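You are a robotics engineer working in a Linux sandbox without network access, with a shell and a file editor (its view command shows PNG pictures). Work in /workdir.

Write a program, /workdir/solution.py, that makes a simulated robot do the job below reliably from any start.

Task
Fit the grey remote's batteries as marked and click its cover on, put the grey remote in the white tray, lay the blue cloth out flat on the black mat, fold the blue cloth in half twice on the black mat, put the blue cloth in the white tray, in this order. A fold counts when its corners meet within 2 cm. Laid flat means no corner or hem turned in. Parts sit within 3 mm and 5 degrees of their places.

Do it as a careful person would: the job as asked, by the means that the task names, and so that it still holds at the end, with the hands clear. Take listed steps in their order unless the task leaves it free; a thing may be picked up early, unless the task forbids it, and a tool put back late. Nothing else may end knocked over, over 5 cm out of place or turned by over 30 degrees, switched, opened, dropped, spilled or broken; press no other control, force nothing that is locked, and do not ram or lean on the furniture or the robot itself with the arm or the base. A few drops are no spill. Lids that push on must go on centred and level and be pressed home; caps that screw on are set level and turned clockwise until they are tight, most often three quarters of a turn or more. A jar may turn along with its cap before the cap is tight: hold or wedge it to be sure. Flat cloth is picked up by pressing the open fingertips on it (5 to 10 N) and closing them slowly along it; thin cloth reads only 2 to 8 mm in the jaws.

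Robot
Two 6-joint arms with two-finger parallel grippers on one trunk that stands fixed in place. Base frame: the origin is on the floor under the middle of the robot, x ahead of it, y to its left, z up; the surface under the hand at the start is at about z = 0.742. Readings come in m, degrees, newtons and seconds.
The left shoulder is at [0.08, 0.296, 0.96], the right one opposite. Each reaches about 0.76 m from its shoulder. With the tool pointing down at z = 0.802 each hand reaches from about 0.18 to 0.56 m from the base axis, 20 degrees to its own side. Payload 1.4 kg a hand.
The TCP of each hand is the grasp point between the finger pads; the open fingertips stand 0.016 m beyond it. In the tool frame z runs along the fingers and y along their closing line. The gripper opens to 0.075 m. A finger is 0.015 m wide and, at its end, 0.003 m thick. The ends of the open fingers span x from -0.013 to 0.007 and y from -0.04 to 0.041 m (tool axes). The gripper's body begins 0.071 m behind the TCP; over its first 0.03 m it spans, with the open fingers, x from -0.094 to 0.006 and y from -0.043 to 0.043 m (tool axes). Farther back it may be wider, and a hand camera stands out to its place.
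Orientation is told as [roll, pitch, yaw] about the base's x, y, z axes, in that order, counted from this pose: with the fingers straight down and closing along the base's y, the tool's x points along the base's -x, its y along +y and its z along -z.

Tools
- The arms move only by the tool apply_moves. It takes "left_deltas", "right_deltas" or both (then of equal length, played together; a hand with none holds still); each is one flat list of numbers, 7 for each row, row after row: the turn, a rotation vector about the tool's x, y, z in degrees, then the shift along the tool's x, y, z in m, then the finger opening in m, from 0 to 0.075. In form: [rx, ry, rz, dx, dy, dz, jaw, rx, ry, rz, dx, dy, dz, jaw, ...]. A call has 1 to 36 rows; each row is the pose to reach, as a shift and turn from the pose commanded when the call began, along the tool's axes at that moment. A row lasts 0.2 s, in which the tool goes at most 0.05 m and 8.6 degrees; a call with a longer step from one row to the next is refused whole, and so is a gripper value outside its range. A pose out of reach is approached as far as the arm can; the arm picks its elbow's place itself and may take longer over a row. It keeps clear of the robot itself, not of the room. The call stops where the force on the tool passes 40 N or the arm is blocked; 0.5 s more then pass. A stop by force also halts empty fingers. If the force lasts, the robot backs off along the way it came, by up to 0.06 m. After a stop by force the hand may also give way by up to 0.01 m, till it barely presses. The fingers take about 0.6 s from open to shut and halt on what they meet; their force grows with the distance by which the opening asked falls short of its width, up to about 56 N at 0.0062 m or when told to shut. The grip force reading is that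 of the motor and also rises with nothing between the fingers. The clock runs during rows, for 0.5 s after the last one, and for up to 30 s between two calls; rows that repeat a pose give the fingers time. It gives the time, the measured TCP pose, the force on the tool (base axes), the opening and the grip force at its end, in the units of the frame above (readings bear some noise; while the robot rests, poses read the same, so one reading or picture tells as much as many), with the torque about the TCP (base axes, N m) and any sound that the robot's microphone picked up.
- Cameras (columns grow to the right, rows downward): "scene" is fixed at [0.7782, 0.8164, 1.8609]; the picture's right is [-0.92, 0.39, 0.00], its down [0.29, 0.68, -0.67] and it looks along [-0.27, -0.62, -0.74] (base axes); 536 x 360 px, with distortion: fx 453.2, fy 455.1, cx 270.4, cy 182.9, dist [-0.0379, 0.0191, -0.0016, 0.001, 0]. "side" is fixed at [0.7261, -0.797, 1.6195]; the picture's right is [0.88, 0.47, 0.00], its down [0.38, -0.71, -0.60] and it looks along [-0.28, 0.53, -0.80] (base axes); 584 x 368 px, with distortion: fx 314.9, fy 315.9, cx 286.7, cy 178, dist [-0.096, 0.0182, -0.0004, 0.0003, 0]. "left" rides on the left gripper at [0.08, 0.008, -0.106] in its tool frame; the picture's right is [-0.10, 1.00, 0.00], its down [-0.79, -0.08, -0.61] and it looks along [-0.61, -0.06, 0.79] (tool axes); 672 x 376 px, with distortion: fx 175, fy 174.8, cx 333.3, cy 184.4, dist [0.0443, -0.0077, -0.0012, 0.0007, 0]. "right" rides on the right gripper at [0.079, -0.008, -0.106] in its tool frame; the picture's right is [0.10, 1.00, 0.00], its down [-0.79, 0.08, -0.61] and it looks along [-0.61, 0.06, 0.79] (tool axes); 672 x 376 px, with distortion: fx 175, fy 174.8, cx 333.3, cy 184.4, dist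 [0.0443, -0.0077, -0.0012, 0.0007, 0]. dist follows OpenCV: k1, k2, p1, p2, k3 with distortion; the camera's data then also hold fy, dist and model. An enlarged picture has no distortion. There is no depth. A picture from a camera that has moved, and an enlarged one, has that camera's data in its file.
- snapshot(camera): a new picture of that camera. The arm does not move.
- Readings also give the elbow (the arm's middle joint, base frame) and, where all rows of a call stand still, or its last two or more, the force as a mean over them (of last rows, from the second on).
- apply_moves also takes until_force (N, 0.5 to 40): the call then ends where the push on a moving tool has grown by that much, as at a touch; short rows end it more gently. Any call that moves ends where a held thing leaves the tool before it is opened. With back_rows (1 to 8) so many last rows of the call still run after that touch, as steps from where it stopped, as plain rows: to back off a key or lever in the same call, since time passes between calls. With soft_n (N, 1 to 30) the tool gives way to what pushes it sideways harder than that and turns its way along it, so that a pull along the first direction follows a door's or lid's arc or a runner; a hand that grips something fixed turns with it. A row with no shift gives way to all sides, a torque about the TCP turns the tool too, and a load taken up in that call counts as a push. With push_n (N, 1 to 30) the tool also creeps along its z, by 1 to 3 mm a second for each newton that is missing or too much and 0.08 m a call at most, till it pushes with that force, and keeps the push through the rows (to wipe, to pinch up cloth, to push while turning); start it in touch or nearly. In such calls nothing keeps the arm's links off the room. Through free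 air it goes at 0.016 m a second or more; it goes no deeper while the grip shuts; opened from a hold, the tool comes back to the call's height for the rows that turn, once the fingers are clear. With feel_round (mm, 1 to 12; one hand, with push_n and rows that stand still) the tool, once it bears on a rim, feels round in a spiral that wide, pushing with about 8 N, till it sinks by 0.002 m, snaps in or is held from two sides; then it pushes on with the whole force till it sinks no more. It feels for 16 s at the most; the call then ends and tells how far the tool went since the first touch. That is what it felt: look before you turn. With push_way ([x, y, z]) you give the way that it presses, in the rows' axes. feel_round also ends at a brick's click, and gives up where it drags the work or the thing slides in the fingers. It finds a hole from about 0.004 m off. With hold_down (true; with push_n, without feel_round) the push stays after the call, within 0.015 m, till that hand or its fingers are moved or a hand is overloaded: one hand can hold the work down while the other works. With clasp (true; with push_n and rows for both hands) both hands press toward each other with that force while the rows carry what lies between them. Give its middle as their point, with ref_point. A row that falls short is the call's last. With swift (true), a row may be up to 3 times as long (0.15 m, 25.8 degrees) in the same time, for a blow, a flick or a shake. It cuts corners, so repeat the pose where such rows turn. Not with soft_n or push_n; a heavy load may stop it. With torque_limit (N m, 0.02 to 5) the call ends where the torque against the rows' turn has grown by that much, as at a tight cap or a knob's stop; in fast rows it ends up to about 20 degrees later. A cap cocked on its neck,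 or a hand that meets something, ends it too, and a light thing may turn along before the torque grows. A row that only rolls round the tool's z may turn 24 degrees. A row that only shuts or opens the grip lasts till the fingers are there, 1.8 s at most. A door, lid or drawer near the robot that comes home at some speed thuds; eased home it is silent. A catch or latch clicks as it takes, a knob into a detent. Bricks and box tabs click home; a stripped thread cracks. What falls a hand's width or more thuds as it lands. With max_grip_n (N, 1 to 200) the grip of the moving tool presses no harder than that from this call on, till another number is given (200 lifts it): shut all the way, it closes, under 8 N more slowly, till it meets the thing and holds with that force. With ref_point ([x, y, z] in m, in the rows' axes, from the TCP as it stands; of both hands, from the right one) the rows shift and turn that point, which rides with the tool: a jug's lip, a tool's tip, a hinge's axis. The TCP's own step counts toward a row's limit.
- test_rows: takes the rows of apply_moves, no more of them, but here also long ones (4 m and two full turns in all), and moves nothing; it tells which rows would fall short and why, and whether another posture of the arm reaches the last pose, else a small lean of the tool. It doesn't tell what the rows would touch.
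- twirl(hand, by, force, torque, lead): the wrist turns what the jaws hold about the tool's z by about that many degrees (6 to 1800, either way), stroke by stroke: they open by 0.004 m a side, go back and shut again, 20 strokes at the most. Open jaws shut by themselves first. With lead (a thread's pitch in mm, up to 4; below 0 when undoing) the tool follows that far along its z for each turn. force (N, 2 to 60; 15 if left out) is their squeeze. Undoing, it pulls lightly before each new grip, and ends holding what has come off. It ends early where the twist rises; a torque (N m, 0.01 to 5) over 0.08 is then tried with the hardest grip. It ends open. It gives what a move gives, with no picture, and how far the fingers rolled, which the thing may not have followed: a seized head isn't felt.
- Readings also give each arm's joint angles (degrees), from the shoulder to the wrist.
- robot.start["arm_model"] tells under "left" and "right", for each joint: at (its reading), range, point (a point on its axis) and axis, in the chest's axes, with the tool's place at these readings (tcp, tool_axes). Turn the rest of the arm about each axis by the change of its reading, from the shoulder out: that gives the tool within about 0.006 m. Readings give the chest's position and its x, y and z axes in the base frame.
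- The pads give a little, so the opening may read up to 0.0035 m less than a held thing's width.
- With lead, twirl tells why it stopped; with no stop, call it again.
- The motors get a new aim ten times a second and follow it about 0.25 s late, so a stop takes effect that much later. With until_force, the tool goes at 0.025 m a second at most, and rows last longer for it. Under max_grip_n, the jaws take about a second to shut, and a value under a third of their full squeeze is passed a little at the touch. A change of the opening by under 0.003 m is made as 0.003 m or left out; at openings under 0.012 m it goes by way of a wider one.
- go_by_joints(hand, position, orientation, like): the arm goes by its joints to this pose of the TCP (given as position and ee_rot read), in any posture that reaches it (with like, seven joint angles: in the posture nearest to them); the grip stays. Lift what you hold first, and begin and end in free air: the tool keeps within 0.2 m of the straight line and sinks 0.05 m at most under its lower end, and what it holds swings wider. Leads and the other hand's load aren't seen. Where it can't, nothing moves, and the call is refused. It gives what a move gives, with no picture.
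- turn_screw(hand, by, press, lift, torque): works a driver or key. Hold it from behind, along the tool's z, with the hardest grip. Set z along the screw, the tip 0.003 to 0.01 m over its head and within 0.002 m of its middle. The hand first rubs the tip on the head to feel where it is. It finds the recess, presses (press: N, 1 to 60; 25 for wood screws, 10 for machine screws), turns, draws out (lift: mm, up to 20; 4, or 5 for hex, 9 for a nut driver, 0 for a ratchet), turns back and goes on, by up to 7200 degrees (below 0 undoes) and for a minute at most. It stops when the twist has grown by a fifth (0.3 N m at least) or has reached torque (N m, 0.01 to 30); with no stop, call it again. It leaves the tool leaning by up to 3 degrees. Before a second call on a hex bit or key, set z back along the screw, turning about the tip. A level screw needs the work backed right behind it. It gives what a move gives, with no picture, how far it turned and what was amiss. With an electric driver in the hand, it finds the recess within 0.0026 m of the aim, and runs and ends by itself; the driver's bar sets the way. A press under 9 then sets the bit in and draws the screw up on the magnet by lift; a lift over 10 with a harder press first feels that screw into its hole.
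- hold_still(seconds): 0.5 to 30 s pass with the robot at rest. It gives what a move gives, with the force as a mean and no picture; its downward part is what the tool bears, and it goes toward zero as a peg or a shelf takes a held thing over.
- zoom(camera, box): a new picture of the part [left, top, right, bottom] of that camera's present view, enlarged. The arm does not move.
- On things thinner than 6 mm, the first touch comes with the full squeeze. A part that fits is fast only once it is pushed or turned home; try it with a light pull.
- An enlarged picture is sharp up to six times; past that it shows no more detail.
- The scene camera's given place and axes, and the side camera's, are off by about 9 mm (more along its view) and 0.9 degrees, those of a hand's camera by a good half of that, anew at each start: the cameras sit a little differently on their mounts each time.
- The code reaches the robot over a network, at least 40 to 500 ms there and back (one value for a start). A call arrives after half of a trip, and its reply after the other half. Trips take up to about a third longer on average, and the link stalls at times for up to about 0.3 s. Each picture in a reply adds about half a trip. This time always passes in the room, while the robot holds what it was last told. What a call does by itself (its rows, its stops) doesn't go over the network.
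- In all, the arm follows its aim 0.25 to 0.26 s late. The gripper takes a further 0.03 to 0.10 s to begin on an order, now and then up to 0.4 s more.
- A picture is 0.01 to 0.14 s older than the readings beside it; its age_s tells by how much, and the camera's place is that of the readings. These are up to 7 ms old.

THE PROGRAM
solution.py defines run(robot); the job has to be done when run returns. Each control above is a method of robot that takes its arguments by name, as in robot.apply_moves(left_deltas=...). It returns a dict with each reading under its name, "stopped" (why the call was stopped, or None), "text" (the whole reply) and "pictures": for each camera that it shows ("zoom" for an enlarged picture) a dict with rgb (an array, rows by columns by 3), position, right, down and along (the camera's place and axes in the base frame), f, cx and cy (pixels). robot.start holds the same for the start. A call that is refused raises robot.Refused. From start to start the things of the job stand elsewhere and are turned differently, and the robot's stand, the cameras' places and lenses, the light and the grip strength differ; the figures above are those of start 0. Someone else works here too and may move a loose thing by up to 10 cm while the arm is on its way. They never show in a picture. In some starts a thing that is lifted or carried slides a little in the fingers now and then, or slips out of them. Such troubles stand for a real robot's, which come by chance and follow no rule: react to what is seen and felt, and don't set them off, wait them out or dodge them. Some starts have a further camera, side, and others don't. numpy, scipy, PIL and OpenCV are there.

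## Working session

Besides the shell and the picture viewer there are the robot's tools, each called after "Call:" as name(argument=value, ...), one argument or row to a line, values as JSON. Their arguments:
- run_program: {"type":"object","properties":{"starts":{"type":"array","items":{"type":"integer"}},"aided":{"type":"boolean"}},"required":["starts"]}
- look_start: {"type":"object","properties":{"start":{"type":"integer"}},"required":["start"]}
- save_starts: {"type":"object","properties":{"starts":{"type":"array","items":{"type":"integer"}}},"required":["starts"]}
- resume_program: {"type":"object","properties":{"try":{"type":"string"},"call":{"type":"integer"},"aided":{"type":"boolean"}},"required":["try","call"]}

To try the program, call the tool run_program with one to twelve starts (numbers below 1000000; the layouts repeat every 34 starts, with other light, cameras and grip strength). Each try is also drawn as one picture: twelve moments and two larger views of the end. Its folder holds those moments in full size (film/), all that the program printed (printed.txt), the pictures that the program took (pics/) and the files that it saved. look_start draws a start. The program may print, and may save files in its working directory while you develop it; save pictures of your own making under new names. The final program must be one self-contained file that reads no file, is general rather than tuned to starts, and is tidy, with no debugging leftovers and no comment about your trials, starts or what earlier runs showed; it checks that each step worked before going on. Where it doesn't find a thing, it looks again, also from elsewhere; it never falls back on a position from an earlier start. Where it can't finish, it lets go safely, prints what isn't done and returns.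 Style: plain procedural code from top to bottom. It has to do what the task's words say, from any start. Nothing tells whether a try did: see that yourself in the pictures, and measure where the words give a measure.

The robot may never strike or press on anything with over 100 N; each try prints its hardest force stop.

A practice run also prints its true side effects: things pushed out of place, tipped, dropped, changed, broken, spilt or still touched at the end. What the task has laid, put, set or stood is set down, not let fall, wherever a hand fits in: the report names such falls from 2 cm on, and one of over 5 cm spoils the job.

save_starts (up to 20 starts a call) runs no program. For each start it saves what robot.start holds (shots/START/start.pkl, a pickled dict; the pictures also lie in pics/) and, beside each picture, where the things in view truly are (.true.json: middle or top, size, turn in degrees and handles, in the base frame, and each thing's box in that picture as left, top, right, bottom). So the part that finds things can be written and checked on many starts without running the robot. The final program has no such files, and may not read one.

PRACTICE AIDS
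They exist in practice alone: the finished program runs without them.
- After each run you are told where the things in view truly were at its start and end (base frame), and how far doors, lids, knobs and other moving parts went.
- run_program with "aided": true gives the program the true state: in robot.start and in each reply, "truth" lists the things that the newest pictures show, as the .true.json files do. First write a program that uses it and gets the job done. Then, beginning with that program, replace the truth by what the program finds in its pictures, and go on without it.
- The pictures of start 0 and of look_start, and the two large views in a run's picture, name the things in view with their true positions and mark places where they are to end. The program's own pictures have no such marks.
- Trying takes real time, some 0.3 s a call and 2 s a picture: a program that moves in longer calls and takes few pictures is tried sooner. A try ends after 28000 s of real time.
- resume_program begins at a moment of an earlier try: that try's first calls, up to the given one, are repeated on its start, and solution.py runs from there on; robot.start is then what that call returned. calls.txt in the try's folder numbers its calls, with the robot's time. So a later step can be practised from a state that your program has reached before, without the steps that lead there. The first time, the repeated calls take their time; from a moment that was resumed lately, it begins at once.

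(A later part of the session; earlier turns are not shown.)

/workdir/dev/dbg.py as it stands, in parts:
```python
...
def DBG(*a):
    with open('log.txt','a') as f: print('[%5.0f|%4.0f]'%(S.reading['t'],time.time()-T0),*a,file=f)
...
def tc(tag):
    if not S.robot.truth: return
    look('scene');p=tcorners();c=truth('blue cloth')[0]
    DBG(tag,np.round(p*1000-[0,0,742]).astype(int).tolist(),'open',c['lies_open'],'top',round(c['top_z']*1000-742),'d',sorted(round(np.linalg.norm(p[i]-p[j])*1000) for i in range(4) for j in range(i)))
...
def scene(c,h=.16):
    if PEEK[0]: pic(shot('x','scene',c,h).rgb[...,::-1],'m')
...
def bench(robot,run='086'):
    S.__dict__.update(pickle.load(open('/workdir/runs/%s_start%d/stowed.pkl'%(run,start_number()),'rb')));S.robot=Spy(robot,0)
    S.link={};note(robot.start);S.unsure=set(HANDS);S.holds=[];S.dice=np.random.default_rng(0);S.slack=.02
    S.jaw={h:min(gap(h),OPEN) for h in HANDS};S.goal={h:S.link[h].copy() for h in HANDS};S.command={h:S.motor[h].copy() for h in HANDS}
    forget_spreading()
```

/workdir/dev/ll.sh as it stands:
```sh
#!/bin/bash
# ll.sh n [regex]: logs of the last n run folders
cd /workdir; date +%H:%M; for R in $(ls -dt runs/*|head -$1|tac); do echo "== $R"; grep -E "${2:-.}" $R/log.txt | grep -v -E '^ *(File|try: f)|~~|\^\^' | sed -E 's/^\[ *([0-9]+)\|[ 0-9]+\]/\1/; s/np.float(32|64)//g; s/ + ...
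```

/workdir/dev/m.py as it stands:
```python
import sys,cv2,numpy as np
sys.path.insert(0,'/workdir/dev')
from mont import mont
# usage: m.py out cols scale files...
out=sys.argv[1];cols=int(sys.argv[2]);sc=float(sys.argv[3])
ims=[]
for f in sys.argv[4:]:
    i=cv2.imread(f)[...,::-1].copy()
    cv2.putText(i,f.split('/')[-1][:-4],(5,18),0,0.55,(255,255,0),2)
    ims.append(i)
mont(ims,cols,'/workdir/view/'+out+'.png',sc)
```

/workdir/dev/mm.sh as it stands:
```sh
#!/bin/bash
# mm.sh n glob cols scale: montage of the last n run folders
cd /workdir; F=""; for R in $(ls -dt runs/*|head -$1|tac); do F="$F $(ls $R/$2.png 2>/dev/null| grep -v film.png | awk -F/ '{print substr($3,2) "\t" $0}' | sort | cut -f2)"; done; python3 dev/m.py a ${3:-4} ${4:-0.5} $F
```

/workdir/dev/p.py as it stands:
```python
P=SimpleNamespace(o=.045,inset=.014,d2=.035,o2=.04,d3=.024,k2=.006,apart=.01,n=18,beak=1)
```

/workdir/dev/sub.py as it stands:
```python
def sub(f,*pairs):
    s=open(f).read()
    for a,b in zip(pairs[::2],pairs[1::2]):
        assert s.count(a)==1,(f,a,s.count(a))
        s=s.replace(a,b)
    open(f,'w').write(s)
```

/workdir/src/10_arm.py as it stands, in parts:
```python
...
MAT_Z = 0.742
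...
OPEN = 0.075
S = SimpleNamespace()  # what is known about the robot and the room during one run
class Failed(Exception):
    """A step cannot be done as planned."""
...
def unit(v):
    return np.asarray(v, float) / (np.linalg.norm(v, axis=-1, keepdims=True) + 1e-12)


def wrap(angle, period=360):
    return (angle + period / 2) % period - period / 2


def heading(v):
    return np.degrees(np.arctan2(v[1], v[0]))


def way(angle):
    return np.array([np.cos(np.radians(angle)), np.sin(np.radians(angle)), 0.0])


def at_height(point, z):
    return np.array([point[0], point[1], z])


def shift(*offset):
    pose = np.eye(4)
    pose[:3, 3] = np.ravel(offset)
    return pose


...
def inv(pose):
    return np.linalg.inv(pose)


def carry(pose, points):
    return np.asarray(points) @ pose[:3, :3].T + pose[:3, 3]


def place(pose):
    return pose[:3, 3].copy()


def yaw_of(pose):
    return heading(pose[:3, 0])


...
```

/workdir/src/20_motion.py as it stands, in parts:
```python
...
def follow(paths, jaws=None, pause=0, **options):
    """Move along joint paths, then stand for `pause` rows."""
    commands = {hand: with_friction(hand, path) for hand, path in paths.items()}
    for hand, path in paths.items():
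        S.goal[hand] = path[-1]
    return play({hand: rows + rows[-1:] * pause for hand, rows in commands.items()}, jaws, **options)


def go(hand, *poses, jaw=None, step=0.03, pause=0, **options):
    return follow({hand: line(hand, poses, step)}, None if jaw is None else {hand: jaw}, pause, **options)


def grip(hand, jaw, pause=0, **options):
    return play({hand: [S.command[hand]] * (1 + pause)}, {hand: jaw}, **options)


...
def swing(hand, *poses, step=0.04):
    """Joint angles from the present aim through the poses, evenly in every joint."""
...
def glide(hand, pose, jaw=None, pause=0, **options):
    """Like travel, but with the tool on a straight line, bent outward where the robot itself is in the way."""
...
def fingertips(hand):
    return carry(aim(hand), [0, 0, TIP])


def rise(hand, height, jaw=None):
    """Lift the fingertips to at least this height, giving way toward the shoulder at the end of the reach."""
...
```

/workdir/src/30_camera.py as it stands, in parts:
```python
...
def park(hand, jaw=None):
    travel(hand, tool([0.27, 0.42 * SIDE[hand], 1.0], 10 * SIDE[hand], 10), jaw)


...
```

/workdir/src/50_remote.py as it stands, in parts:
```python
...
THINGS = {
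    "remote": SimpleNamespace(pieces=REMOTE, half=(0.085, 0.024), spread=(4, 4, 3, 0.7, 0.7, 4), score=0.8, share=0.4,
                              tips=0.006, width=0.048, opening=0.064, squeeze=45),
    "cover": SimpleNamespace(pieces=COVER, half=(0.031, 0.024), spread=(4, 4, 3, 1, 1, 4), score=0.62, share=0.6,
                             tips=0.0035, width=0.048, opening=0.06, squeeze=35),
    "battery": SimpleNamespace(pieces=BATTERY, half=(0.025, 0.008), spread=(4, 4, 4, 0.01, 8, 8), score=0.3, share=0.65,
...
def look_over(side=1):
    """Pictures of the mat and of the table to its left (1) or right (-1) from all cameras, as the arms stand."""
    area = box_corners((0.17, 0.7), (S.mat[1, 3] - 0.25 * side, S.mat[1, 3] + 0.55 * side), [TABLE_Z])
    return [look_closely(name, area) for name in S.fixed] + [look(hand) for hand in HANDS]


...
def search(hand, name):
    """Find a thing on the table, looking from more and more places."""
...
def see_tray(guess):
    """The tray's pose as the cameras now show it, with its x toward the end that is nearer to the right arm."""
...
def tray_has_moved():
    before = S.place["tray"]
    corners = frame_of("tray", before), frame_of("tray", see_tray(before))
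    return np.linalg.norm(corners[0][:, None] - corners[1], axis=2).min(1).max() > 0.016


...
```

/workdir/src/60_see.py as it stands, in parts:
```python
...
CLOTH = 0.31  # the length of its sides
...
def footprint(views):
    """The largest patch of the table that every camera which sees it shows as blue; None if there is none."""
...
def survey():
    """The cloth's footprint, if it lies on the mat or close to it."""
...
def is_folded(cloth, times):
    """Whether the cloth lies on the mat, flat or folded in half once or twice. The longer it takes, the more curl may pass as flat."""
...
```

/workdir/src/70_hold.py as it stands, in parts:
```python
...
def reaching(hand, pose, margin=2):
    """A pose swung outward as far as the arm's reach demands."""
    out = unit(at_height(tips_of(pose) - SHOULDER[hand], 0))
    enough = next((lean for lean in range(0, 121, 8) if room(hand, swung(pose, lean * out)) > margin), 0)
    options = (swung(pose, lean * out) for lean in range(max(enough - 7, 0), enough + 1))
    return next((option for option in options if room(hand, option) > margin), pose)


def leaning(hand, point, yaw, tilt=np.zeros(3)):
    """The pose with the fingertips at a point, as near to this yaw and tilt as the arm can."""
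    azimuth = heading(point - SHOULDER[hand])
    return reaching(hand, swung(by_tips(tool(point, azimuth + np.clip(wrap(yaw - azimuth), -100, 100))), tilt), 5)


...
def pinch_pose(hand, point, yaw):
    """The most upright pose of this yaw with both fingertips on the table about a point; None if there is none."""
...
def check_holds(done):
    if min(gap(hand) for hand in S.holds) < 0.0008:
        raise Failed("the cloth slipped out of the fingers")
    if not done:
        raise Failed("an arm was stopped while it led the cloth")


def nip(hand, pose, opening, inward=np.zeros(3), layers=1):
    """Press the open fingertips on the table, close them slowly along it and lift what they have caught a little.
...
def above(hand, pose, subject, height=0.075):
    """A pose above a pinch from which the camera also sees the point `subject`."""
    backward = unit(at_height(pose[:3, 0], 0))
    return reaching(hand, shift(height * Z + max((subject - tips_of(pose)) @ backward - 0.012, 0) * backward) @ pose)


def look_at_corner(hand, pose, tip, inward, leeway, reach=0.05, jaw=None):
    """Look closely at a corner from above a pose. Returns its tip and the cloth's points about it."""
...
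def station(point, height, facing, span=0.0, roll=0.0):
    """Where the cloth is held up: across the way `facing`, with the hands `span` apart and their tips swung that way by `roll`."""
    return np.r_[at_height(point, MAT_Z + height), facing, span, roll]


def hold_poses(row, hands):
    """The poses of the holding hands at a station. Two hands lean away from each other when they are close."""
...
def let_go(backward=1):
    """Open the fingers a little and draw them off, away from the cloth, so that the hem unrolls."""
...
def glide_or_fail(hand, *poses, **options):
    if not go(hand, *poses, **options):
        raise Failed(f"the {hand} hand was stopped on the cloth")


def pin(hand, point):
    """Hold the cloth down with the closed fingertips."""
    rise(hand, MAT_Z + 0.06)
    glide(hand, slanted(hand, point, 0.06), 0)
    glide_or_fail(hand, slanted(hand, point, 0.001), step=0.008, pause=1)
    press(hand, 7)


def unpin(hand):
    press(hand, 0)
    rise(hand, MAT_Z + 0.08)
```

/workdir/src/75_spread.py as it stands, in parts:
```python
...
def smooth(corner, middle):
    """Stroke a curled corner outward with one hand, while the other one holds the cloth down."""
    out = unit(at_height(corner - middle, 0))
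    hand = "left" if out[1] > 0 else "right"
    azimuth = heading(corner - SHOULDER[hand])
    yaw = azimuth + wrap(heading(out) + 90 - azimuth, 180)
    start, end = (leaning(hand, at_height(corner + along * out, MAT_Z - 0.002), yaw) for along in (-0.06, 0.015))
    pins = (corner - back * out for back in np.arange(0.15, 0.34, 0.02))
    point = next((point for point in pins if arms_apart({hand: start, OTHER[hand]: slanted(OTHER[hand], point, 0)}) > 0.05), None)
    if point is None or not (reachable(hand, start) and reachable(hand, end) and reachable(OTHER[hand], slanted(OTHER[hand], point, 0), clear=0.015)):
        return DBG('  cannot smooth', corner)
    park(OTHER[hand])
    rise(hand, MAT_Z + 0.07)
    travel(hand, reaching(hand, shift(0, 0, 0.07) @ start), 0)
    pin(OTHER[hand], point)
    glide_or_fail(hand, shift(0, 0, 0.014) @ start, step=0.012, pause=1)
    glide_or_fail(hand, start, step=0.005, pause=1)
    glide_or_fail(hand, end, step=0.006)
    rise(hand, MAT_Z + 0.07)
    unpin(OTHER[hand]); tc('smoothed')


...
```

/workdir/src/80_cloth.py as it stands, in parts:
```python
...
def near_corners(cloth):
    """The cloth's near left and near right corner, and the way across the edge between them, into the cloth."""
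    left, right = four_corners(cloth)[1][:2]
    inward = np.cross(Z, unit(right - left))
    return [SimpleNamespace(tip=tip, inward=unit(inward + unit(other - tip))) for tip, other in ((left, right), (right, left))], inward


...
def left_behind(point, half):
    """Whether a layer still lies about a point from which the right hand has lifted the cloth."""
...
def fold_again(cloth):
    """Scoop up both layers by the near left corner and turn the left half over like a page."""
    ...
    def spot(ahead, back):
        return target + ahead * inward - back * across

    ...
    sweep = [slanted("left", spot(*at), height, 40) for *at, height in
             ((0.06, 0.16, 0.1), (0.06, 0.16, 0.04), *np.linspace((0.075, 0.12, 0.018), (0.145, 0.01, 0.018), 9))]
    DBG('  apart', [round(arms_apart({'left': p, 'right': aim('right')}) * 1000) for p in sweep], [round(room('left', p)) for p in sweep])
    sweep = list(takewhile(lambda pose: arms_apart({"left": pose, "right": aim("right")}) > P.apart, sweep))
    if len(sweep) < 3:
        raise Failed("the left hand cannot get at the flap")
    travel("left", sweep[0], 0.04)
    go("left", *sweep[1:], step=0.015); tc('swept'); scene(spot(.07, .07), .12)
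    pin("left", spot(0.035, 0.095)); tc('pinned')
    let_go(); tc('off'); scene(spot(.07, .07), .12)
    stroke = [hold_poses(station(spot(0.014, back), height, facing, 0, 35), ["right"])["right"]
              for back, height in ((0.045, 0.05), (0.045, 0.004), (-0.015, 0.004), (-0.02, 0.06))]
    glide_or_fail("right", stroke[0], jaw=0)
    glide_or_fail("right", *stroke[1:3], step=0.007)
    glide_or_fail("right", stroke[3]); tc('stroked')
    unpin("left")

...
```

```bash
cd /workdir; cat src/50_remote.py
```

```text
# ---------------------------------------------------------------- picking and placing

# For each thing: the pieces that are fitted, the half size, how far a first guess may be off, the scores from which it
# counts as spotted and as made out, the fingertips' height in its frame, its width in the jaws, their opening and squeeze.
THINGS = {
    "remote": SimpleNamespace(pieces=REMOTE, half=(0.085, 0.024), spread=(4, 4, 3, 0.7, 0.7, 4), score=0.8, share=0.4,
                              tips=0.006, width=0.048, opening=0.064, squeeze=45),
    "cover": SimpleNamespace(pieces=COVER, half=(0.031, 0.024), spread=(4, 4, 3, 1, 1, 4), score=0.62, share=0.6,
                             tips=0.0035, width=0.048, opening=0.06, squeeze=35),
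    "battery": SimpleNamespace(pieces=BATTERY, half=(0.025, 0.008), spread=(4, 4, 4, 0.01, 8, 8), score=0.3, share=0.65,
                               tips=-0.0035, width=0.0143, opening=0.026, squeeze=30),
    "tray": SimpleNamespace(pieces=TRAY, half=(0.155, 0.105), spread=(15, 15, 1, 0.2, 0.2, 5), score=0.45, share=0.3)}
CARRY = 0.036  # things are carried this high above the table
WIDE = (0.007, 0.004, 0.002, 0.001, 0.0006)  # the reaches of a fit that starts from a rough guess
TILT = 9  # a part goes into the remote one end first, at this angle


def vantage_poses(hand):
    """Places from which a hand's camera sees its side of the table, the strip along the robot's platform included."""
    side = SIDE[hand]
    poses = [tool([x, side * y, z], side * yaw, lean) for x, y, z, yaw, lean in (
        (0.34, 0.38, 0.98, -80, 0), (0.37, 0.1, 0.98, 65, 0), (0.3, 0.2, 1.0, -10, 15), (0.4, 0.4, 0.98, 100, 5), (0.38, 0.02, 0.96, -60, 15))]
    return [pose for pose in poses if room(hand, pose) > 1]


def table_cells(views):
    """The cells of the green top and of the mat, without the neighbouring tables."""
    grid = np.dstack([TABLE, np.full(TABLE.shape[:2], TABLE_Z)])
    green = sum(np.nan_to_num(sample(shades_of(view).green, project(view, grid))) > 0.06 for view in views) > 0
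    green = cv2.morphologyEx(green.astype(np.uint8), cv2.MORPH_OPEN, np.ones((5, 5))) | within(S.mat, 0.22, 0.22)
    _, labels, stats, _ = cv2.connectedComponentsWithStats(green)
    inside = carry(inv(S.mat), grid[labels == 1 + stats[1:, 4].argmax()])
    low, high = np.percentile(inside, 0.3, axis=0), np.percentile(inside, 99.7, axis=0)
    return within(S.mat @ shift((low + high) / 2), *(high - low)[:2] / 2)


def look_over(side=1):
    """Pictures of the mat and of the table to its left (1) or right (-1) from all cameras, as the arms stand."""
    area = box_corners((0.17, 0.7), (S.mat[1, 3] - 0.25 * side, S.mat[1, 3] + 0.55 * side), [TABLE_Z])
    return [look_closely(name, area) for name in S.fixed] + [look(hand) for hand in HANDS]


def spot(name, views):
    if name == "tray":
        return spot_tray(views, S.table & ~within(S.mat, 0.2, 0.2))
    if name == "cover":
        return spot_cover(views, S.table, S.place["remote"])
    if name == "battery":
        return spot_battery(views, S.table, [S.place["remote"] @ seat(slot) for slot in S.filled if slot])
    return spot_remote(views, S.table)


def search(hand, name):
    """Find a thing on the table, looking from more and more places."""
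    for each in HANDS:
        rise(each, 0.86)
    park(OTHER[hand])
    views, matches = [], []
    for pose in vantage_poses(hand):
        travel(hand, pose, pause=2)
        views = views + look_over(SIDE[hand])
        for trial in (views, views[-2:]):
            matches.append((*spot(name, trial), trial))
            DBG('search', name, np.round(place(matches[-1][0]), 3), round(yaw_of(matches[-1][0])), round(matches[-1][1], 2))
            if matches[-1][1] > THINGS[name].score:
                S.place[name], _, S.views = matches[-1]
                return S.place[name]
    pose, score, S.views = max(matches, key=lambda match: match[1])
    if score < 0.6 * THINGS[name].score:
        raise Failed(f"the {name} was not found")
    S.place[name] = pose
    return pose


def frame_of(name, pose, margin=0.012):
    half_x, half_y = np.add(THINGS[name].half, margin)
    return carry(pose, box_corners((-half_x, half_x), (-half_y, half_y), (0, 0.015)))


def upright(pose, up):
    """A battery's pose rolled about its axis so that its z is nearest to `up`."""
    local = pose[:3, :3].T @ up
    return pose @ turn(0, np.degrees(np.arctan2(-local[1], local[2])))


def make_out(name, view, pose):
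    """The pose of a lying thing that fits the picture best, and the share of its edges that agree with it."""
    thing, fits = THINGS[name], []
    for guess in [pose] + [pose @ shift(sum(SLEEVE), 0, 0) @ turn(2, 180)] * (name == "battery"):
        guess = line_up([view], thing.pieces, guess, 0.012, (-6, -3, 0, 3, 6))
        fits.append(fit_pose([view], thing.pieces, guess, thing.spread, WIDE))
    if name == "remote":
        fits.append(fit_pose([view], thing.pieces, fit_pose([view], [LABEL], guess, thing.spread, WIDE)[0], thing.spread, WIDE[2:]))
    DBG('  fit', name, [round(float(f[1]), 2) for f in fits])
    return max(fits, key=lambda fit: fit[1] + (0.6 * cap_shows(view, fit[0]) if name == "battery" else 0))


def first(options, complaint):
    for option in options:
        return option
    raise Failed(complaint)


def can_lower(hand, pose):
    return all(reachable(hand, shift(0, 0, up) @ pose) for up in (0, 0.025, 0.05))


def grasps(hand, name, pose):
    """The poses from which the hand can take a thing, the plainest first."""
    thing, found = THINGS[name], []
    for flip, pitch, roll in box_corners((0, 180), range(-36, 37, 6), range(-24, 25, 8) if name == "battery" else [0]):
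        lift = 0.006 * abs(np.sin(np.radians(pitch))) + 0.005 * abs(np.sin(np.radians(roll)))
        grasp = pose @ shift(-0.004 if name == "remote" else 0, 0, 0) @ turn(0, roll) @ shift(0, 0, thing.tips + lift)
        grasp = grasp @ by_tips(tool([0, 0, 0], flip, pitch))
        q = joints_for(hand, grasp)
        if not np.isnan(q).any():
            found.append((abs(pitch) + 0.8 * abs(roll) + 0.03 * abs(q[5]) + 0.5 * max(40 - q[2], 0), grasp))
    found.sort(key=lambda entry: entry[0])
    return (grasp for _, grasp in found if can_lower(hand, grasp))


def in_hand(name, grasp, pose):
    held = inv(grasp) @ pose
    return upright(held, -Z) if name == "battery" else held


def plan(hand, name, pose, goals):
    """A grasp of the thing at `pose` with which the hand can also set it at one of the goals, and that goal."""
    for grasp in grasps(hand, name, pose) if len(goals) else ():
        for goal in goals:
            down = goal @ inv(in_hand(name, grasp, pose))
            label_in_view = name != "cover" or down[:3, 0] @ S.place["remote"][:3, 0] < 0
            tilts = [0] if name == "remote" else [0, TILT, -TILT]
            if label_in_view and all(can_lower(hand, down @ turn(1, tilt)) for tilt in tilts):
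                return grasp, goal
    return None, None


def look_pose(hand, grasp, back, height):
    """A pose above a grasp from which the camera has a clear sight of the thing."""
    pose = shift(0, 0, height) @ grasp @ shift(back, 0, 0)
    pose = shift(max(0.2 - place(pose @ mount(hand))[0], 0), 0, 0) @ pose
    inward = unit(at_height(SHOULDER[hand] - place(pose), 0))
    options = (shift(k * inward) @ pose for k in (0, 0.015, -0.015, 0.03, -0.03, 0.05, -0.05))
    return first((option for option in options if reachable(hand, option, 2)), f"the {hand} hand cannot look there")


def sight(hand, name, goals=()):
    """Go over a thing and measure its pose closely, searching anew if it is no longer where it was seen."""
    for _ in range(3):
        pose = search(hand, name) if S.place.get(name) is None else S.place[name]
        grasp = plan(hand, name, pose, goals)[0]
        if grasp is None:
            grasp = first(grasps(hand, name, pose), f"the {hand} hand cannot take the {name}")
        rise(hand, 0.8)
        glide(hand, look_pose(hand, grasp, 0.03 if name == "remote" else 0, 0.055), THINGS[name].opening, pause=2)
        view = look_closely(hand, frame_of(name, pose))
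        pose, share = make_out(name, view, pose)
        keep_fit(view, [(pose, name)])
        S.place[name] = pose if share > THINGS[name].share else None
        if S.place[name] is not None:
            return view
    raise Failed(f"the {name} could not be made out closely")


def holds(hand, name):
    return THINGS[name].width - 0.005 < gap(hand) < THINGS[name].width + 0.003


def pick(hand, name, grasp):
    """Take up the thing that has just been sighted."""
    thing, pose = THINGS[name], S.place[name]
    S.place[name] = None
    glide(hand, shift(0, 0, 0.035) @ grasp)
    go(hand, shift(0, 0, 0.018) @ grasp, step=0.01, pause=1)
    settle(hand, shift(0, 0, 0.018) @ grasp, 0.0015, 3)
    view = look_closely(hand, frame_of(name, pose))
    again, share = fit_pose([view], thing.pieces, pose, np.multiply(thing.spread, 0.4))
    keep_fit(view, [(again, name)]); DBG('  again', np.round(place(inv(pose) @ again) * 1000, 1), round(share, 2))
    in_sight = np.isfinite(sample(shades_of(view).light, project(view, frame_of(name, pose, -0.004)))).mean() > 0.7
    if in_sight and share < thing.share / 2:
        raise Failed(f"the {name} has moved")
    go(hand, grasp, step=0.006, pause=1)
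    settle(hand, grasp, 0.0018, 2); show(hand, 'at grasp')
    if place(now(hand))[2] - grasp[2, 3] > 0.0035:
        raise Failed(f"a finger landed on something beside the {name}")
    grip(hand, 0, 1, max_grip_n=thing.squeeze)
    held = inv(now(hand)) @ pose
    held[1, 3] = 0
    S.load = SimpleNamespace(hand=hand, name=name, held=upright(held, -Z) if name == "battery" else held, back=now(hand))
    if not (holds(hand, name) and go(hand, shift(0, 0, CARRY) @ aim(hand), step=0.012) and holds(hand, name)):
        raise Failed(f"the {name} did not come up in the fingers")


def check_load():
    if not holds(S.load.hand, S.load.name):
        raise Failed(f"the {S.load.name} slipped out of the fingers")


def release(wider=0.01):
    hand, S.load, width = S.load.hand, None, THINGS[S.load.name].width
    grip(hand, width + wider, 1)
    rise(hand, 0.8)
    resync(hand)


def put_down(goal):
    """Carry the held thing to a place, see how it lies in the fingers by now, and set it down."""
    load = S.load
    glide(load.hand, shift(0, 0, CARRY) @ goal @ inv(load.held), pause=1)
    check_load()
    pose = now(load.hand) @ load.held
    view = look_closely(load.hand, frame_of(load.name, pose))
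    pose, share = fit_pose([view], THINGS[load.name].pieces, pose, (5, 0.5, 2, 0.3, 3, 0.7), WIDE)
    keep_fit(view, [(pose, load.name)]); DBG('  slid', np.round(place(inv(load.held) @ inv(now(load.hand)) @ pose) * 1000, 1))
    if share > THINGS[load.name].share / 2 and load.name != "battery":
        load.held = inv(now(load.hand)) @ pose
    down = goal @ inv(load.held)
    go(load.hand, shift(0, 0, 0.026) @ down, shift(0, 0, -0.002) @ down, step=0.008, pause=1); show(load.hand, 'put down')
    check_load()
    S.place[load.name] = goal
    release()


def recover():
    """After a mishap: take what is still held back to where it came from, let go and lift the hands clear."""
    load = S.load
    if load and holds(load.hand, load.name):
        try:
            rise(load.hand, load.back[2, 3] - TIP + CARRY)
            glide(load.hand, shift(0, 0, CARRY) @ load.back)
            go(load.hand, load.back, step=0.008, pause=1)
        except Failed as trouble:
            print(trouble)
    if load:
        release()
    for hand in HANDS:
        rise(hand, 0.84)


def attempt(step, *arguments, tries=5):
    """Do a step, starting it afresh after each mishap."""
    for _ in range(tries):
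        try:
            return step(*arguments)
        except Failed as trouble:
            print(f"{trouble}; trying again"); DBG('MISHAP', trouble)
            recover()
    raise Failed(f"too many mishaps")


def work_spots(name):
    """Free places on the mat for a thing, lying across the left arm's reach, the handiest first."""
    taken = overhead(S.views, MAT_Z + 0.006)[3] < -0.3
    taken &= within(S.mat, 0.2, 0.2) & ~within(S.place[name], *np.add(THINGS[name].half, 0.02))
    if name != "remote" and S.place.get("remote") is not None:
        taken |= within(S.place["remote"], 0.095, 0.035)
    taken = np.insert(TABLE[cv2.erode(taken.astype(np.uint8), np.ones((3, 3))) > 0], 2, 0, 1)
    half, spots = np.array(THINGS[name].half), []
    for x, y, turned in box_corners(*[np.arange(-0.18, 0.19, 0.02)] * 2, (-110, -90, -70, 70, 90, 110)):
        point = carry(S.mat, [x, y, 0.007 if name == "battery" else 0])
        pose = shift(point) @ turn(2, heading(point - SHOULDER["left"]) + turned)
        if np.abs(carry(inv(S.mat), frame_of(name, pose, 0.008))[:, :2]).max() < MAT_SIZE / 2:
            spots.append((np.hypot(point[0] - 0.36, point[1] - 0.02) + 0.001 * abs(abs(turned) - 90), pose))
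    spots.sort(key=lambda entry: entry[0])
    return [pose for _, pose in spots[:400] if not (np.abs(carry(inv(pose), taken)[:, :2]) < half + 0.025).all(1).any()][:30]


def move_to_mat(hand, name):
    """Move the thing that has just been sighted to a handy place on the mat."""
    grasp, goal = plan(hand, name, S.place[name], work_spots(name))
    if grasp is None:
        raise Failed(f"there is no free place for the {name}")
    pick(hand, name, grasp)
    put_down(goal)


def fetch(hand, name, goals):
    """Take a thing up so that it can be set at one of the goals, shifting it to a handier place first if need be."""
    for _ in range(2):
        sight(hand, name, goals)
        grasp, goal = plan(hand, name, S.place[name], goals)
        if grasp is not None:
            pick(hand, name, grasp)
            return goal
        move_to_mat(hand, name)
    raise Failed(f"the {name} cannot be taken in a fitting way")


# ---------------------------------------------------------------- the remote

def seat(slot):
    """A battery's place in the slot (1 or -1), turned as that slot's marks say."""
    return shift(BAY, slot * SLOT, SEAT) @ turn(2, 0 if S.marks[slot] > 0 else 180)


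def handy(remote):
    """Whether the remote lies wholly on the mat, with room for the left hand to work on it from either end."""
    on_mat = np.abs(carry(inv(S.mat), frame_of("remote", remote, 0))[:, :2]).max() < MAT_SIZE / 2
    bay = remote @ shift(BAY, 0, 0.03)
    return on_mat and all(can_lower("left", bay @ tool([0, 0, 0], flip)) for flip in (0, 180))


def ready_remote():
    """Sight the remote and, if it doesn't lie handy, move it."""
    view = sight("left", "remote")
    if not handy(S.place["remote"]):
        move_to_mat("left", "remote")
        view = sight("left", "remote")
    return view


def read_slots():
    """Read the way round that each slot's drawing asks for, looking from more places till it is plain."""
    view = ready_remote()
    S.marks = {1: 0.0, -1: 0.0}
    for flip, back in ((0, 0), (180, 0), (0, 0.03), (180, 0.03), (0, -0.03)):
        for slot in S.marks:
            S.marks[slot] += read_marks(view, S.place["remote"], slot)
        DBG('marks', S.marks)
        if min(np.abs(list(S.marks.values()))) > 0.12:
            return
        glide("left", look_pose("left", S.place["remote"] @ tool([BAY, 0, 0.025], flip), back, 0.04), pause=2)
        view = look_closely("left", frame_of("remote", S.place["remote"]))
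        S.place["remote"], _ = make_out("remote", view, S.place["remote"])
    raise Failed("the marks in the remote could not be read")


def without(view, name, pose):
    """The same view, with what a held thing hides left out."""
    mask = np.zeros(view.rgb.shape[:2], np.uint8)
    half_x, half_y = THINGS[name].half
    cover_up(mask, view, carry(pose, box_corners((-half_x, half_x), (-half_y, half_y), (-0.006, 0.006) if name == "battery" else (0, 0.012))))
    seen = SimpleNamespace(pale=np.where(cv2.dilate(mask, np.ones((5, 5))), np.nan, shades_of(view).pale))
    return SimpleNamespace(pose=view.pose, lens=view.lens, shades=seen)


def look_past_load():
    """Pictures of the held part and the remote under it: one with the part, and all of them without it."""
    load, remote = S.load, S.place["remote"]
    part = now(load.hand) @ load.held
    frames = [np.vstack([frame_of(load.name, part, 0.005), carry(remote, box_corners((0.005, 0.09), (-0.025, 0.025), [0.015]))])]
    if load.name == "cover":
        frames.append(carry(remote, box_corners((-0.06, 0.01), (-0.02, 0.02), [0.022])))
    views = [look_closely(load.hand, frame) for frame in frames]
    return views[0], [without(view, load.name, part) for view in views]


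def locate_remote(views, guess, reach):
    """The remote's pose under the held part. The cover hides the bay, so there the label leads."""
    spread = (2, 2, 1.5, 0.3, 0.3, 1.5)
    if S.load.name == "cover":
        guess, _ = fit_pose(views, [LABEL], line_up(views, [LABEL], guess, reach, (-3, 0, 3)), spread)
        return fit_pose(views, OPEN_REMOTE, guess, spread, (0.0012, 0.0006))
    return fit_pose(views, OPEN_REMOTE, line_up(views, OPEN_REMOTE, guess, reach, (-3, 0, 3)), spread, (0.002, 0.001, 0.0006))


def measure_both(goal):
    """Measure the held part and the remote under it in the same picture."""
    load = S.load
    check_load()
    view, bare = look_past_load()
    part, share = fit_pose([view], THINGS[load.name].pieces, now(load.hand) @ load.held, (3, 0.5, 1, 0.3, 2, 1), WIDE)
    remote, agreed = locate_remote(bare, S.place["remote"], 0.006)
    keep_fit(view, [(part, load.name), (remote, 'remote')])
    DBG('  over remote', np.round(place(inv(S.place['remote']) @ remote) * 1000, 1), round(agreed, 2), 'held', np.round(place(inv(now(load.hand)) @ part) * 1000, 1), round(share, 2))
    if share < 0.28 or agreed < 0.35:
        S.place["remote"] = None
        raise Failed(f"the {load.name} or the remote is not where it should be")
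    load.held, S.place["remote"] = in_hand(load.name, now(load.hand), part), remote


def over(goal, along, height, tilt):
    """The tool pose that holds the load near its place on the remote, with the end toward the remote's +x tilted down."""
    middle = shift(place(goal))
    return S.place["remote"] @ shift(along, 0, height) @ middle @ turn(1, tilt) @ inv(middle) @ goal @ inv(S.load.held)


def snapped():
    return any("snap" in sound or "click" in sound for sound in S.heard)


def lay_in(goal, short, force):
    """Dip one end of the held part into the bay, slide it up to the bay's end, level it, press on it and let go."""
    hand = S.load.hand
    glide(hand, over(goal, -short, 0.036, 0))
    go(hand, over(goal, -short, 0.028, TILT), step=0.008, pause=1)
    measure_both(goal)
    go(hand, over(goal, -short, 0.019, TILT), step=0.005, pause=1)
    settle(hand, over(goal, -short, 0.019, TILT), 0.0008, 4)
    S.heard.clear()
    go(hand, over(goal, -short, 0.0105, TILT), step=0.003, pause=1); rec('dipped', goal)
    go(hand, over(goal, 0.003, 0.0105, TILT), step=0.002); rec('slid', goal)
    go(hand, *(over(goal, 0.003 + 0.002 * k, 0.0105 - 0.006 * k, TILT * (1 - k)) for k in np.linspace(0.2, 1, 5))); rec('level', goal)
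    go(hand, over(goal, 0.003, -0.003, 0), step=0.002, pause=1); rec('down', goal)
    press(hand, force)
    press(hand, 0); rec('pressed %d' % force, goal)
    release(0.005)


def thumb(point, opening, force):
    """Press on a point of the remote with the fingertips."""
    poses = [S.place["remote"] @ shift(point) @ by_tips(tool([0, 0, 0], flip)) @ shift(0.003, 0, 0) for flip in (0, 180)]
    pose = min(poses, key=lambda pose: np.linalg.norm(twist_of(inv(aim("left")) @ pose)) + 999 * (not can_lower("left", pose)))
    glide("left", shift(0, 0, 0.03) @ pose, opening)
    go("left", shift(0, 0, 0.012) @ pose, step=0.006, pause=1)
    settle("left", shift(0, 0, 0.012) @ pose, 0.001, 4)
    go("left", shift(0, 0, -0.004) @ pose, step=0.003, pause=1); show("left", 'thumb')
    press("left", force); show("left", 'pressing')
    press("left", 0)
    rise("left", 0.8)
    resync("left")


def laid_at(view, name, goal):
    """The pose of a part that was laid into the remote, or None, and how far its ends are from their places, in mm."""
    there, pieces = S.place["remote"] @ goal, THINGS[name].pieces
    spread = (1, 1, 4, 0.01, 3, 2) if name == "battery" else (2, 3, 3, 2, 3, 2)
    guesses = [line_up([view], pieces, shift(0, 0, up) @ there, 0.004) for up in (0, 0.006)]
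    pose, share = max((fit_pose([view], pieces, guess, spread, WIDE[2:]) for guess in guesses), key=lambda fit: fit[1])
    ends = np.outer((-1, 1), X) * THINGS[name].half[0]
    off = 1000 * np.abs(carry(inv(there) @ pose, ends) - ends).max(0)
    keep_fit(view, [(pose, name), (S.place["remote"], 'remote')]); DBG('  fitted', name, np.round(place(inv(there) @ pose) * 1000, 1), np.round(off, 1), round(share, 2), snapped()); tparts()
    return pose if share > 0.3 else None, off


def fit_part(name, slot):
    """Lay a battery into its slot (1 or -1) or the cover on the bay (0), and press it till it has clicked home."""
    goals, short, force, top, opening = (([seat(slot)], 0.0035, 8, SEAT + RADIUS, 0.005) if slot else
                                         ([LID, LID @ turn(2, 180)], 0.006, 18, 0.022, 0.025))
    if S.place.get("remote") is None:
        ready_remote()
    if slot not in S.filled:
        goal = fetch("left", name, [S.place["remote"] @ goal for goal in goals])
        lay_in(inv(S.place["remote"]) @ goal, short, force)
        S.filled.append(slot)
    for presses in range(4):
        pose, off = laid_at(ready_remote(), name, goals[0])
        looks_home = pose is not None and (off[1] if slot and snapped() else off.max()) < 2.5
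        if looks_home and presses >= (1 if snapped() else 3):
            return
        if presses == 3 or not snapped() and (pose is None or off[1] > 3 or off[2] > 12 - 4 * min(presses, 1)):
            break
        thumb([BAY, slot * SLOT, top], opening, 20 + 2 * presses)
    if not snapped():
        S.filled.remove(slot)
        S.place[name] = pose
    raise Failed(f"the {name} is not home")


def see_tray(guess):
    """The tray's pose as the cameras now show it, with its x toward the end that is nearer to the right arm."""
    views = look_over(-1)
    guesses = [guess, spot("tray", views)[0]]
    tray, share = max((fit_pose(views, TRAY, guess, THINGS["tray"].spread, (0.025, 0.012, 0.006)) for guess in guesses), key=lambda fit: fit[1])
    keep_fit(views[-1], [(tray, 'tray')]); DBG('tray', place(tray), yaw_of(tray), share)
    if share < THINGS["tray"].share:
        raise Failed("the tray could not be made out")
    S.place["tray"] = tray if tray[:3, 0] @ (SHOULDER["right"] - place(tray)) > 0 else tray @ turn(2, 180)
    return S.place["tray"]


def find_tray():
    """Spot the tray and fit its outline from above."""
    tray = search("right", "tray")
    reach = unit(at_height(place(tray) - SHOULDER["right"], 0))
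    options = (tool(at_height(place(tray) - reach * back, z), heading(reach), 5) for back in (0.03, 0.06, 0.1, 0.14) for z in (1.0, 0.95))
    travel("right", first((pose for pose in options if reachable("right", pose)), "the tray is out of reach"), pause=2)
    return see_tray(tray)


def tray_has_moved():
    before = S.place["tray"]
    corners = frame_of("tray", before), frame_of("tray", see_tray(before))
    return np.linalg.norm(corners[0][:, None] - corners[1], axis=2).min(1).max() > 0.016


def stow_remote():
    """Set the remote across one end of the tray, the near one if the arm can."""
    tray = find_tray()
    goals = [tray @ shift(along, 0, 0.004) @ turn(2, yaw) for along in (0.103, 0.09, -0.103, 0.075, -0.08) for yaw in (90, -90)]
    for goals in (goals[:2], goals[:6], goals):
        if S.place.get("remote") is None:
            search("right", "remote")
        if plan("right", "remote", S.place["remote"], goals)[0] is not None:
            break
    goal = fetch("right", "remote", goals)
    glide("right", shift(0, 0, CARRY) @ goal @ inv(S.load.held), pause=1)
    if tray_has_moved():
        raise Failed("the tray has moved")
    put_down(goal)
    sight("right", "remote")
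    inside = carry(inv(see_tray(tray)), frame_of("remote", S.place["remote"], 0))
    DBG('in tray', np.round(inside[::2], 3).tolist())
    if (np.abs(inside) > [0.155, 0.105, 0.03]).any():
        raise Failed("the remote does not lie in the tray")
```

```bash
cd /workdir; cp -r src dev/src_1200; cat > dev/e13.py <<'E'
from sub import sub
import re
s=open('/workdir/src/80_cloth.py').read()
a=s.index('    pin("left", spot(0.035, 0.095))')
s=s[:a]+'''    anchor = spot(0.055, 0.115)
    pin("left", anchor); tc('pinned')
    let_go(); tc('off'); scene(spot(.07, .07), .12)
    for ahead in (0.035, 0.14, 0.008):
        out = unit(spot(ahead, 0) - anchor)
        stroke("right", *(hold_poses(station(point, -0.002, facing, 0, 35), ["right"])["right"]
                          for point in (anchor + 0.062 * out, spot(ahead, 0) + 0.02 * out))); tc('stroked'); scene(spot(.07, .07), .12)
    unpin("left")


def astride(points, tip, inward):
    """The point farthest behind a corner's tip about which the open fingers come down on either side of the cloth."""
    across = np.cross(Z, inward)
    for depth in np.arange(0.034, 0.013, -0.002):
        lane = (points[np.abs((points - tip) @ inward - depth) < 0.008] - tip) @ across
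        if len(lane) and np.ptp(lane) < OPEN - 0.008:
            return tip + depth * inward + (lane.min() + lane.max()) / 2 * across
    raise Failed("the corners do not lie together")


def stow_cloth(cloth):
    """Pinch the folded cloth's four corners all at once, hang it up by them and lay it into the tray beside the remote."""
    def held(point, height, lean=0):
        return leaning("right", at_height(point, MAT_Z + height), diagonal, lean * way(diagonal))

    scene(cloth.middle, .12); park("left")
    (_, corner), inward = near_corners(cloth)
    diagonal = heading(corner.inward)
    tip, points = look_at_corner("right", held(corner.tip + 0.024 * corner.inward, 0), corner.tip, corner.inward, 0.02, 0.07, OPEN)
    pose = pinch_pose("right", astride(points, tip, corner.inward), diagonal)
    if pose is None or nip("right", pose, OPEN) is None:
        raise Failed("the folded cloth could not be pinched")
    S.holds = ["right"]
    start = fingertips("right"); tc('taken')
    depth = (start - tip) @ corner.inward; DBG('  depth', round(depth * 1000))
    check_holds(go("right", held(start + 0.02 * corner.inward, 0.05), held(start + 0.045 * corner.inward, 0.09), step=0.015, pause=1))
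    if left_behind(tip + 0.018 * corner.inward, 0.008):
        check_holds(go("right", held(start + 0.02 * corner.inward, 0.05), held(start, 0.012), step=0.012, pause=1))
        raise Failed("a layer stayed behind")
    check_holds(go("right", held(cloth.middle, 0.24), step=0.02)); scene(at_height(cloth.middle, .87))
    length = CLOTH / np.sqrt(2) - depth
    for _ in range(3):
        tray = S.place["tray"]
        diagonal = 45 + wrap(yaw_of(tray), 180)
        end = carry(tray, [-0.033 * np.sign(carry(inv(tray), place(S.place["remote"]))[0]), 0, 0]) - (length - depth) / 2 * way(diagonal)
        check_holds(follow({"right": swing("right", held(end + length * way(diagonal), 0.24))}, pause=2))
        if not tray_has_moved():
            break
    check_holds(go("right", held(end + length * way(diagonal), length + 0.01), held(end + 0.04 * way(diagonal), 0.075, 15),
                   held(end, 0.014), step=0.012, pause=1)); tc('placed')
    S.holds = []
    grip("right", 0.03, pause=2)
    go("right", held(end, 0.08), step=0.012); tc('off')
    overlook_tray(S.place["tray"]); scene(end + .08 * way(diagonal), .14)
    cloth = footprint(look_over(-1)); DBG('  in tray', cloth and np.round(np.abs(carry(inv(S.place["tray"]), cloth.rim)[:, :2]).max(0) * 1000), cloth and round(cloth.area, 2))
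    if cloth is None or (np.abs(carry(inv(S.place["tray"]), cloth.rim)[:, :2]) > np.add(THINGS["tray"].half, 0.004)).any():
        raise Failed("the cloth does not lie in the tray")


'''
open('/workdir/src/80_cloth.py','w').write(s)
sub('/workdir/src/50_remote.py','''def find_tray():
    """Spot the tray and fit its outline from above."""
    tray = search("right", "tray")
    reach =''','''def overlook_tray(tray):
    reach =''')
sub('/workdir/src/50_remote.py','''"the tray is out of reach"), pause=2)
    return see_tray(tray)
''','''"the tray is out of reach"), pause=2)


def find_tray():
    """Spot the tray and fit its outline from above."""
    tray = search("right", "tray")
    overlook_tray(tray)
    return see_tray(tray)
''')
sub('/workdir/src/70_hold.py','''def unpin(hand):''','''def stroke(hand, start, end):
    """Draw the closed fingertips over the cloth, from one pose on the mat to another."""
    glide(hand, reaching(hand, shift(0, 0, 0.045) @ start), 0)
    glide_or_fail(hand, shift(0, 0, 0.014) @ start, step=0.012)
    glide_or_fail(hand, start, step=0.005, pause=1)
    glide_or_fail(hand, end, step=0.007)
    rise(hand, MAT_Z + 0.05)


def unpin(hand):''')
sub('/workdir/src/75_spread.py','''    glide_or_fail(hand, shift(0, 0, 0.014) @ start, step=0.012, pause=1)
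    glide_or_fail(hand, start, step=0.005, pause=1)
    glide_or_fail(hand, end, step=0.006)
    rise(hand, MAT_Z + 0.07)
''','''    stroke(hand, start, end)
''')
E
cd dev; python3 e13.py; cd ..; cat > dev/x.py <<'E'
@guard
def run(robot):
    bench(robot);cloth=survey();tc('now')
    fold_again(cloth)
    cloth=survey();tc('now');DBG(is_folded(cloth,2))
    stow_cloth(cloth);tc('end')
E
echo "P=SimpleNamespace(d2=.035,o2=.04,k2=.010,apart=.01,n=18)" > dev/p.py; dev/b.sh src/[1-9]*.py dev/dbg.py dev/p.py dev/x.py
```

```text
(no output)
```

Call:
resume_program(
  try="089_start22",
  call=517,
  aided=true,
)

```text
start 22: the program ran to its end; ended at 1075 s after 113 calls; force stops 0; side effects: none; picture: runs/099_start22/film.png
truly, at the start (base frame, m): grey remote middle [0.497, 0.28, 0.751], turned -86.0 degrees; red battery middle [0.534, 0.415, 0.747], turned 0.0 degrees; red battery middle [0.373, 0.279, 0.755], turned -83.0 degrees; battery cover middle [0.367, 0.191, 0.746], turned -168.0 degrees; white tray top [0.51, -0.47, 0.744], turned -105.0 degrees; blue cloth middle [0.651, 0.352, 0.758], its own corners [[0.517, 0.35, 0.741], [0.598, 0.25, 0.741], [0.726, 0.361, 0.741], [0.595, 0.432, 0.749]], 30% lying open; black mat top [0.536, -0.08, 0.742], turned -90.0 degrees; battery rest middle [0.353, 0.277, 0.745], turned -83.0 degrees
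truly, at the end (base frame, m): grey remote middle [0.406, -0.445, 0.755], turned 75.0 degrees; battery cover middle [0.395, -0.485, 0.761], turned 76.0 degrees; white tray top [0.511, -0.472, 0.744], turned -104.0 degrees; blue cloth middle [0.539, -0.481, 0.755], its own corners [[0.448, -0.538, 0.769], [0.465, -0.544, 0.766], [0.476, -0.544, 0.745], [0.456, -0.534, 0.771]], 23% lying open; black mat top [0.536, -0.08, 0.742], turned -90.0 degrees; white tray middle [0.511, -0.472, 0.752], turned -104.0 degrees; battery rest middle [0.352, 0.277, 0.745], turned -83.0 degrees; round lens middle [0.436, -0.755, 0.758], turned -90.0 degrees; round lens middle [0.386, -0.755, 0.758], turned -90.0 degrees; round lens middle [0.436, -0.795, 0.758], turned -90.0 degrees; round lens middle [0.386, -0.795, 0.758], turned -90.0 degrees; round lens middle [0.436, -0.835, 0.758], turned -90.0 degrees; round lens middle [0.386, -0.835, 0.758], turned -90.0 degrees; small white reflector middle [0.576, -0.845, 0.749], turned -90.0 degrees
```

```bash
cd /workdir; dev/ll.sh 1; dev/mm.sh 1 '[m]*' 4 0.55
```

```text
12:03
== runs/099_start22
916 SURVEY 1 area 0.50 [(0,90,4),(1,94,1),(2,103,3),(3,98,2)]
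916 now [[385,101,11],[346,-199,15],[341,-201,1],[376,100,12]] open 0.49 top 20 d [9,15,300,302,303,305]
942 nip right 0.04 gap 0.0026 in 2 up -2
942 taken [[392,78,30],[346,-199,15],[341,-201,1],[395,88,19]] open 0.48 top 34 d [15,15,281,285,291,294]
942 hem 0.034 left [376. 99. 744.] right [ 343. -199. 744.] end [ 375. -158. 744.]
946 behind [0. 0. 0.07] [1. 0. 1.]
946 lifted [[386,-16,116],[346,-199,15],[341,-201,1],[386,11,115]] open 0.4 top 116 d [15,27,213,222,236,245]
953 placed [[365,-176,41],[347,-199,16],[342,-201,1],[365,-150,31]] open 0.26 top 46 d [16,28,38,52,54,63]
953 apart [122,91,46,33,23,17,6,-8,-16,-12,-9] [71,67,70,65,59,53,46,39,30,19,8]
962 swept [[365,-176,41],[347,-199,16],[342,-201,1],[365,-151,31]] open 0.26 top 46 d [16,27,38,52,53,63]
970 pinned [[365,-176,41],[347,-200,16],[342,-201,1],[365,-150,31]] open 0.26 top 52 d [16,28,39,52,55,63]
974 off [[347,-202,11],[344,-202,10],[341,-201,1],[347,-190,18]] open 0.26 top 39 d [3,10,12,14,15,21]
984 stroked [[328,-197,8],[343,-203,5],[341,-201,1],[341,-200,8]] open 0.26 top 34 d [5,5,7,13,15,16]
995 stroked [[329,-197,12],[344,-204,6],[341,-201,1],[343,-200,9]] open 0.26 top 20 d [5,7,8,15,17,18]
1006 stroked [[329,-201,5],[344,-205,2],[341,-201,1],[335,-202,6]] open 0.26 top 18 d [5,6,8,10,13,16]
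1015 SURVEY 13 area 0.26 [(0,154,8),(1,107,3),(2,90,2),(3,93,3),(4,85,2)]
1015 now [[329,-201,5],[344,-205,2],[341,-201,1],[335,-202,6]] open 0.26 top 18 d [5,6,8,10,13,16]
1015 rect [154. 149. 163. 140.] fill 1.09 box [ 8. 5. 13. 12.]
1015 True
1039 nip right 0.075 gap 0.0055 in 0 up -3
1039 taken [[337,-192,46],[346,-192,32],[348,-189,15],[345,-193,44]] open 0.22 top 53 d [8,12,17,17,29,33]
1039 depth 26
1042 behind [1. 0. 0.] [1. 1. 1.]
1042 lifted [[372,-168,122],[381,-168,108],[383,-165,91],[380,-169,120]] open 0.15 top 129 d [8,12,17,17,29,33]
1050 tray [ 0.5082 -0.4643 0.7403] 165.75768420498392 0.6875
1060 placed [[449,-522,45],[458,-522,31],[461,-520,13],[457,-523,43]] open 0.2 top 53 d [8,12,17,18,30,34]
1068 off [[445,-530,27],[462,-536,24],[473,-536,3],[453,-526,29]] open 0.23 top 39 d [9,14,18,24,34,37]
1072 in tray [109. 75.] 0.2
1072 end [[445,-530,27],[462,-536,24],[473,-536,3],[453,-526,29]] open 0.23 top 39 d [9,14,18,24,34,37]
```

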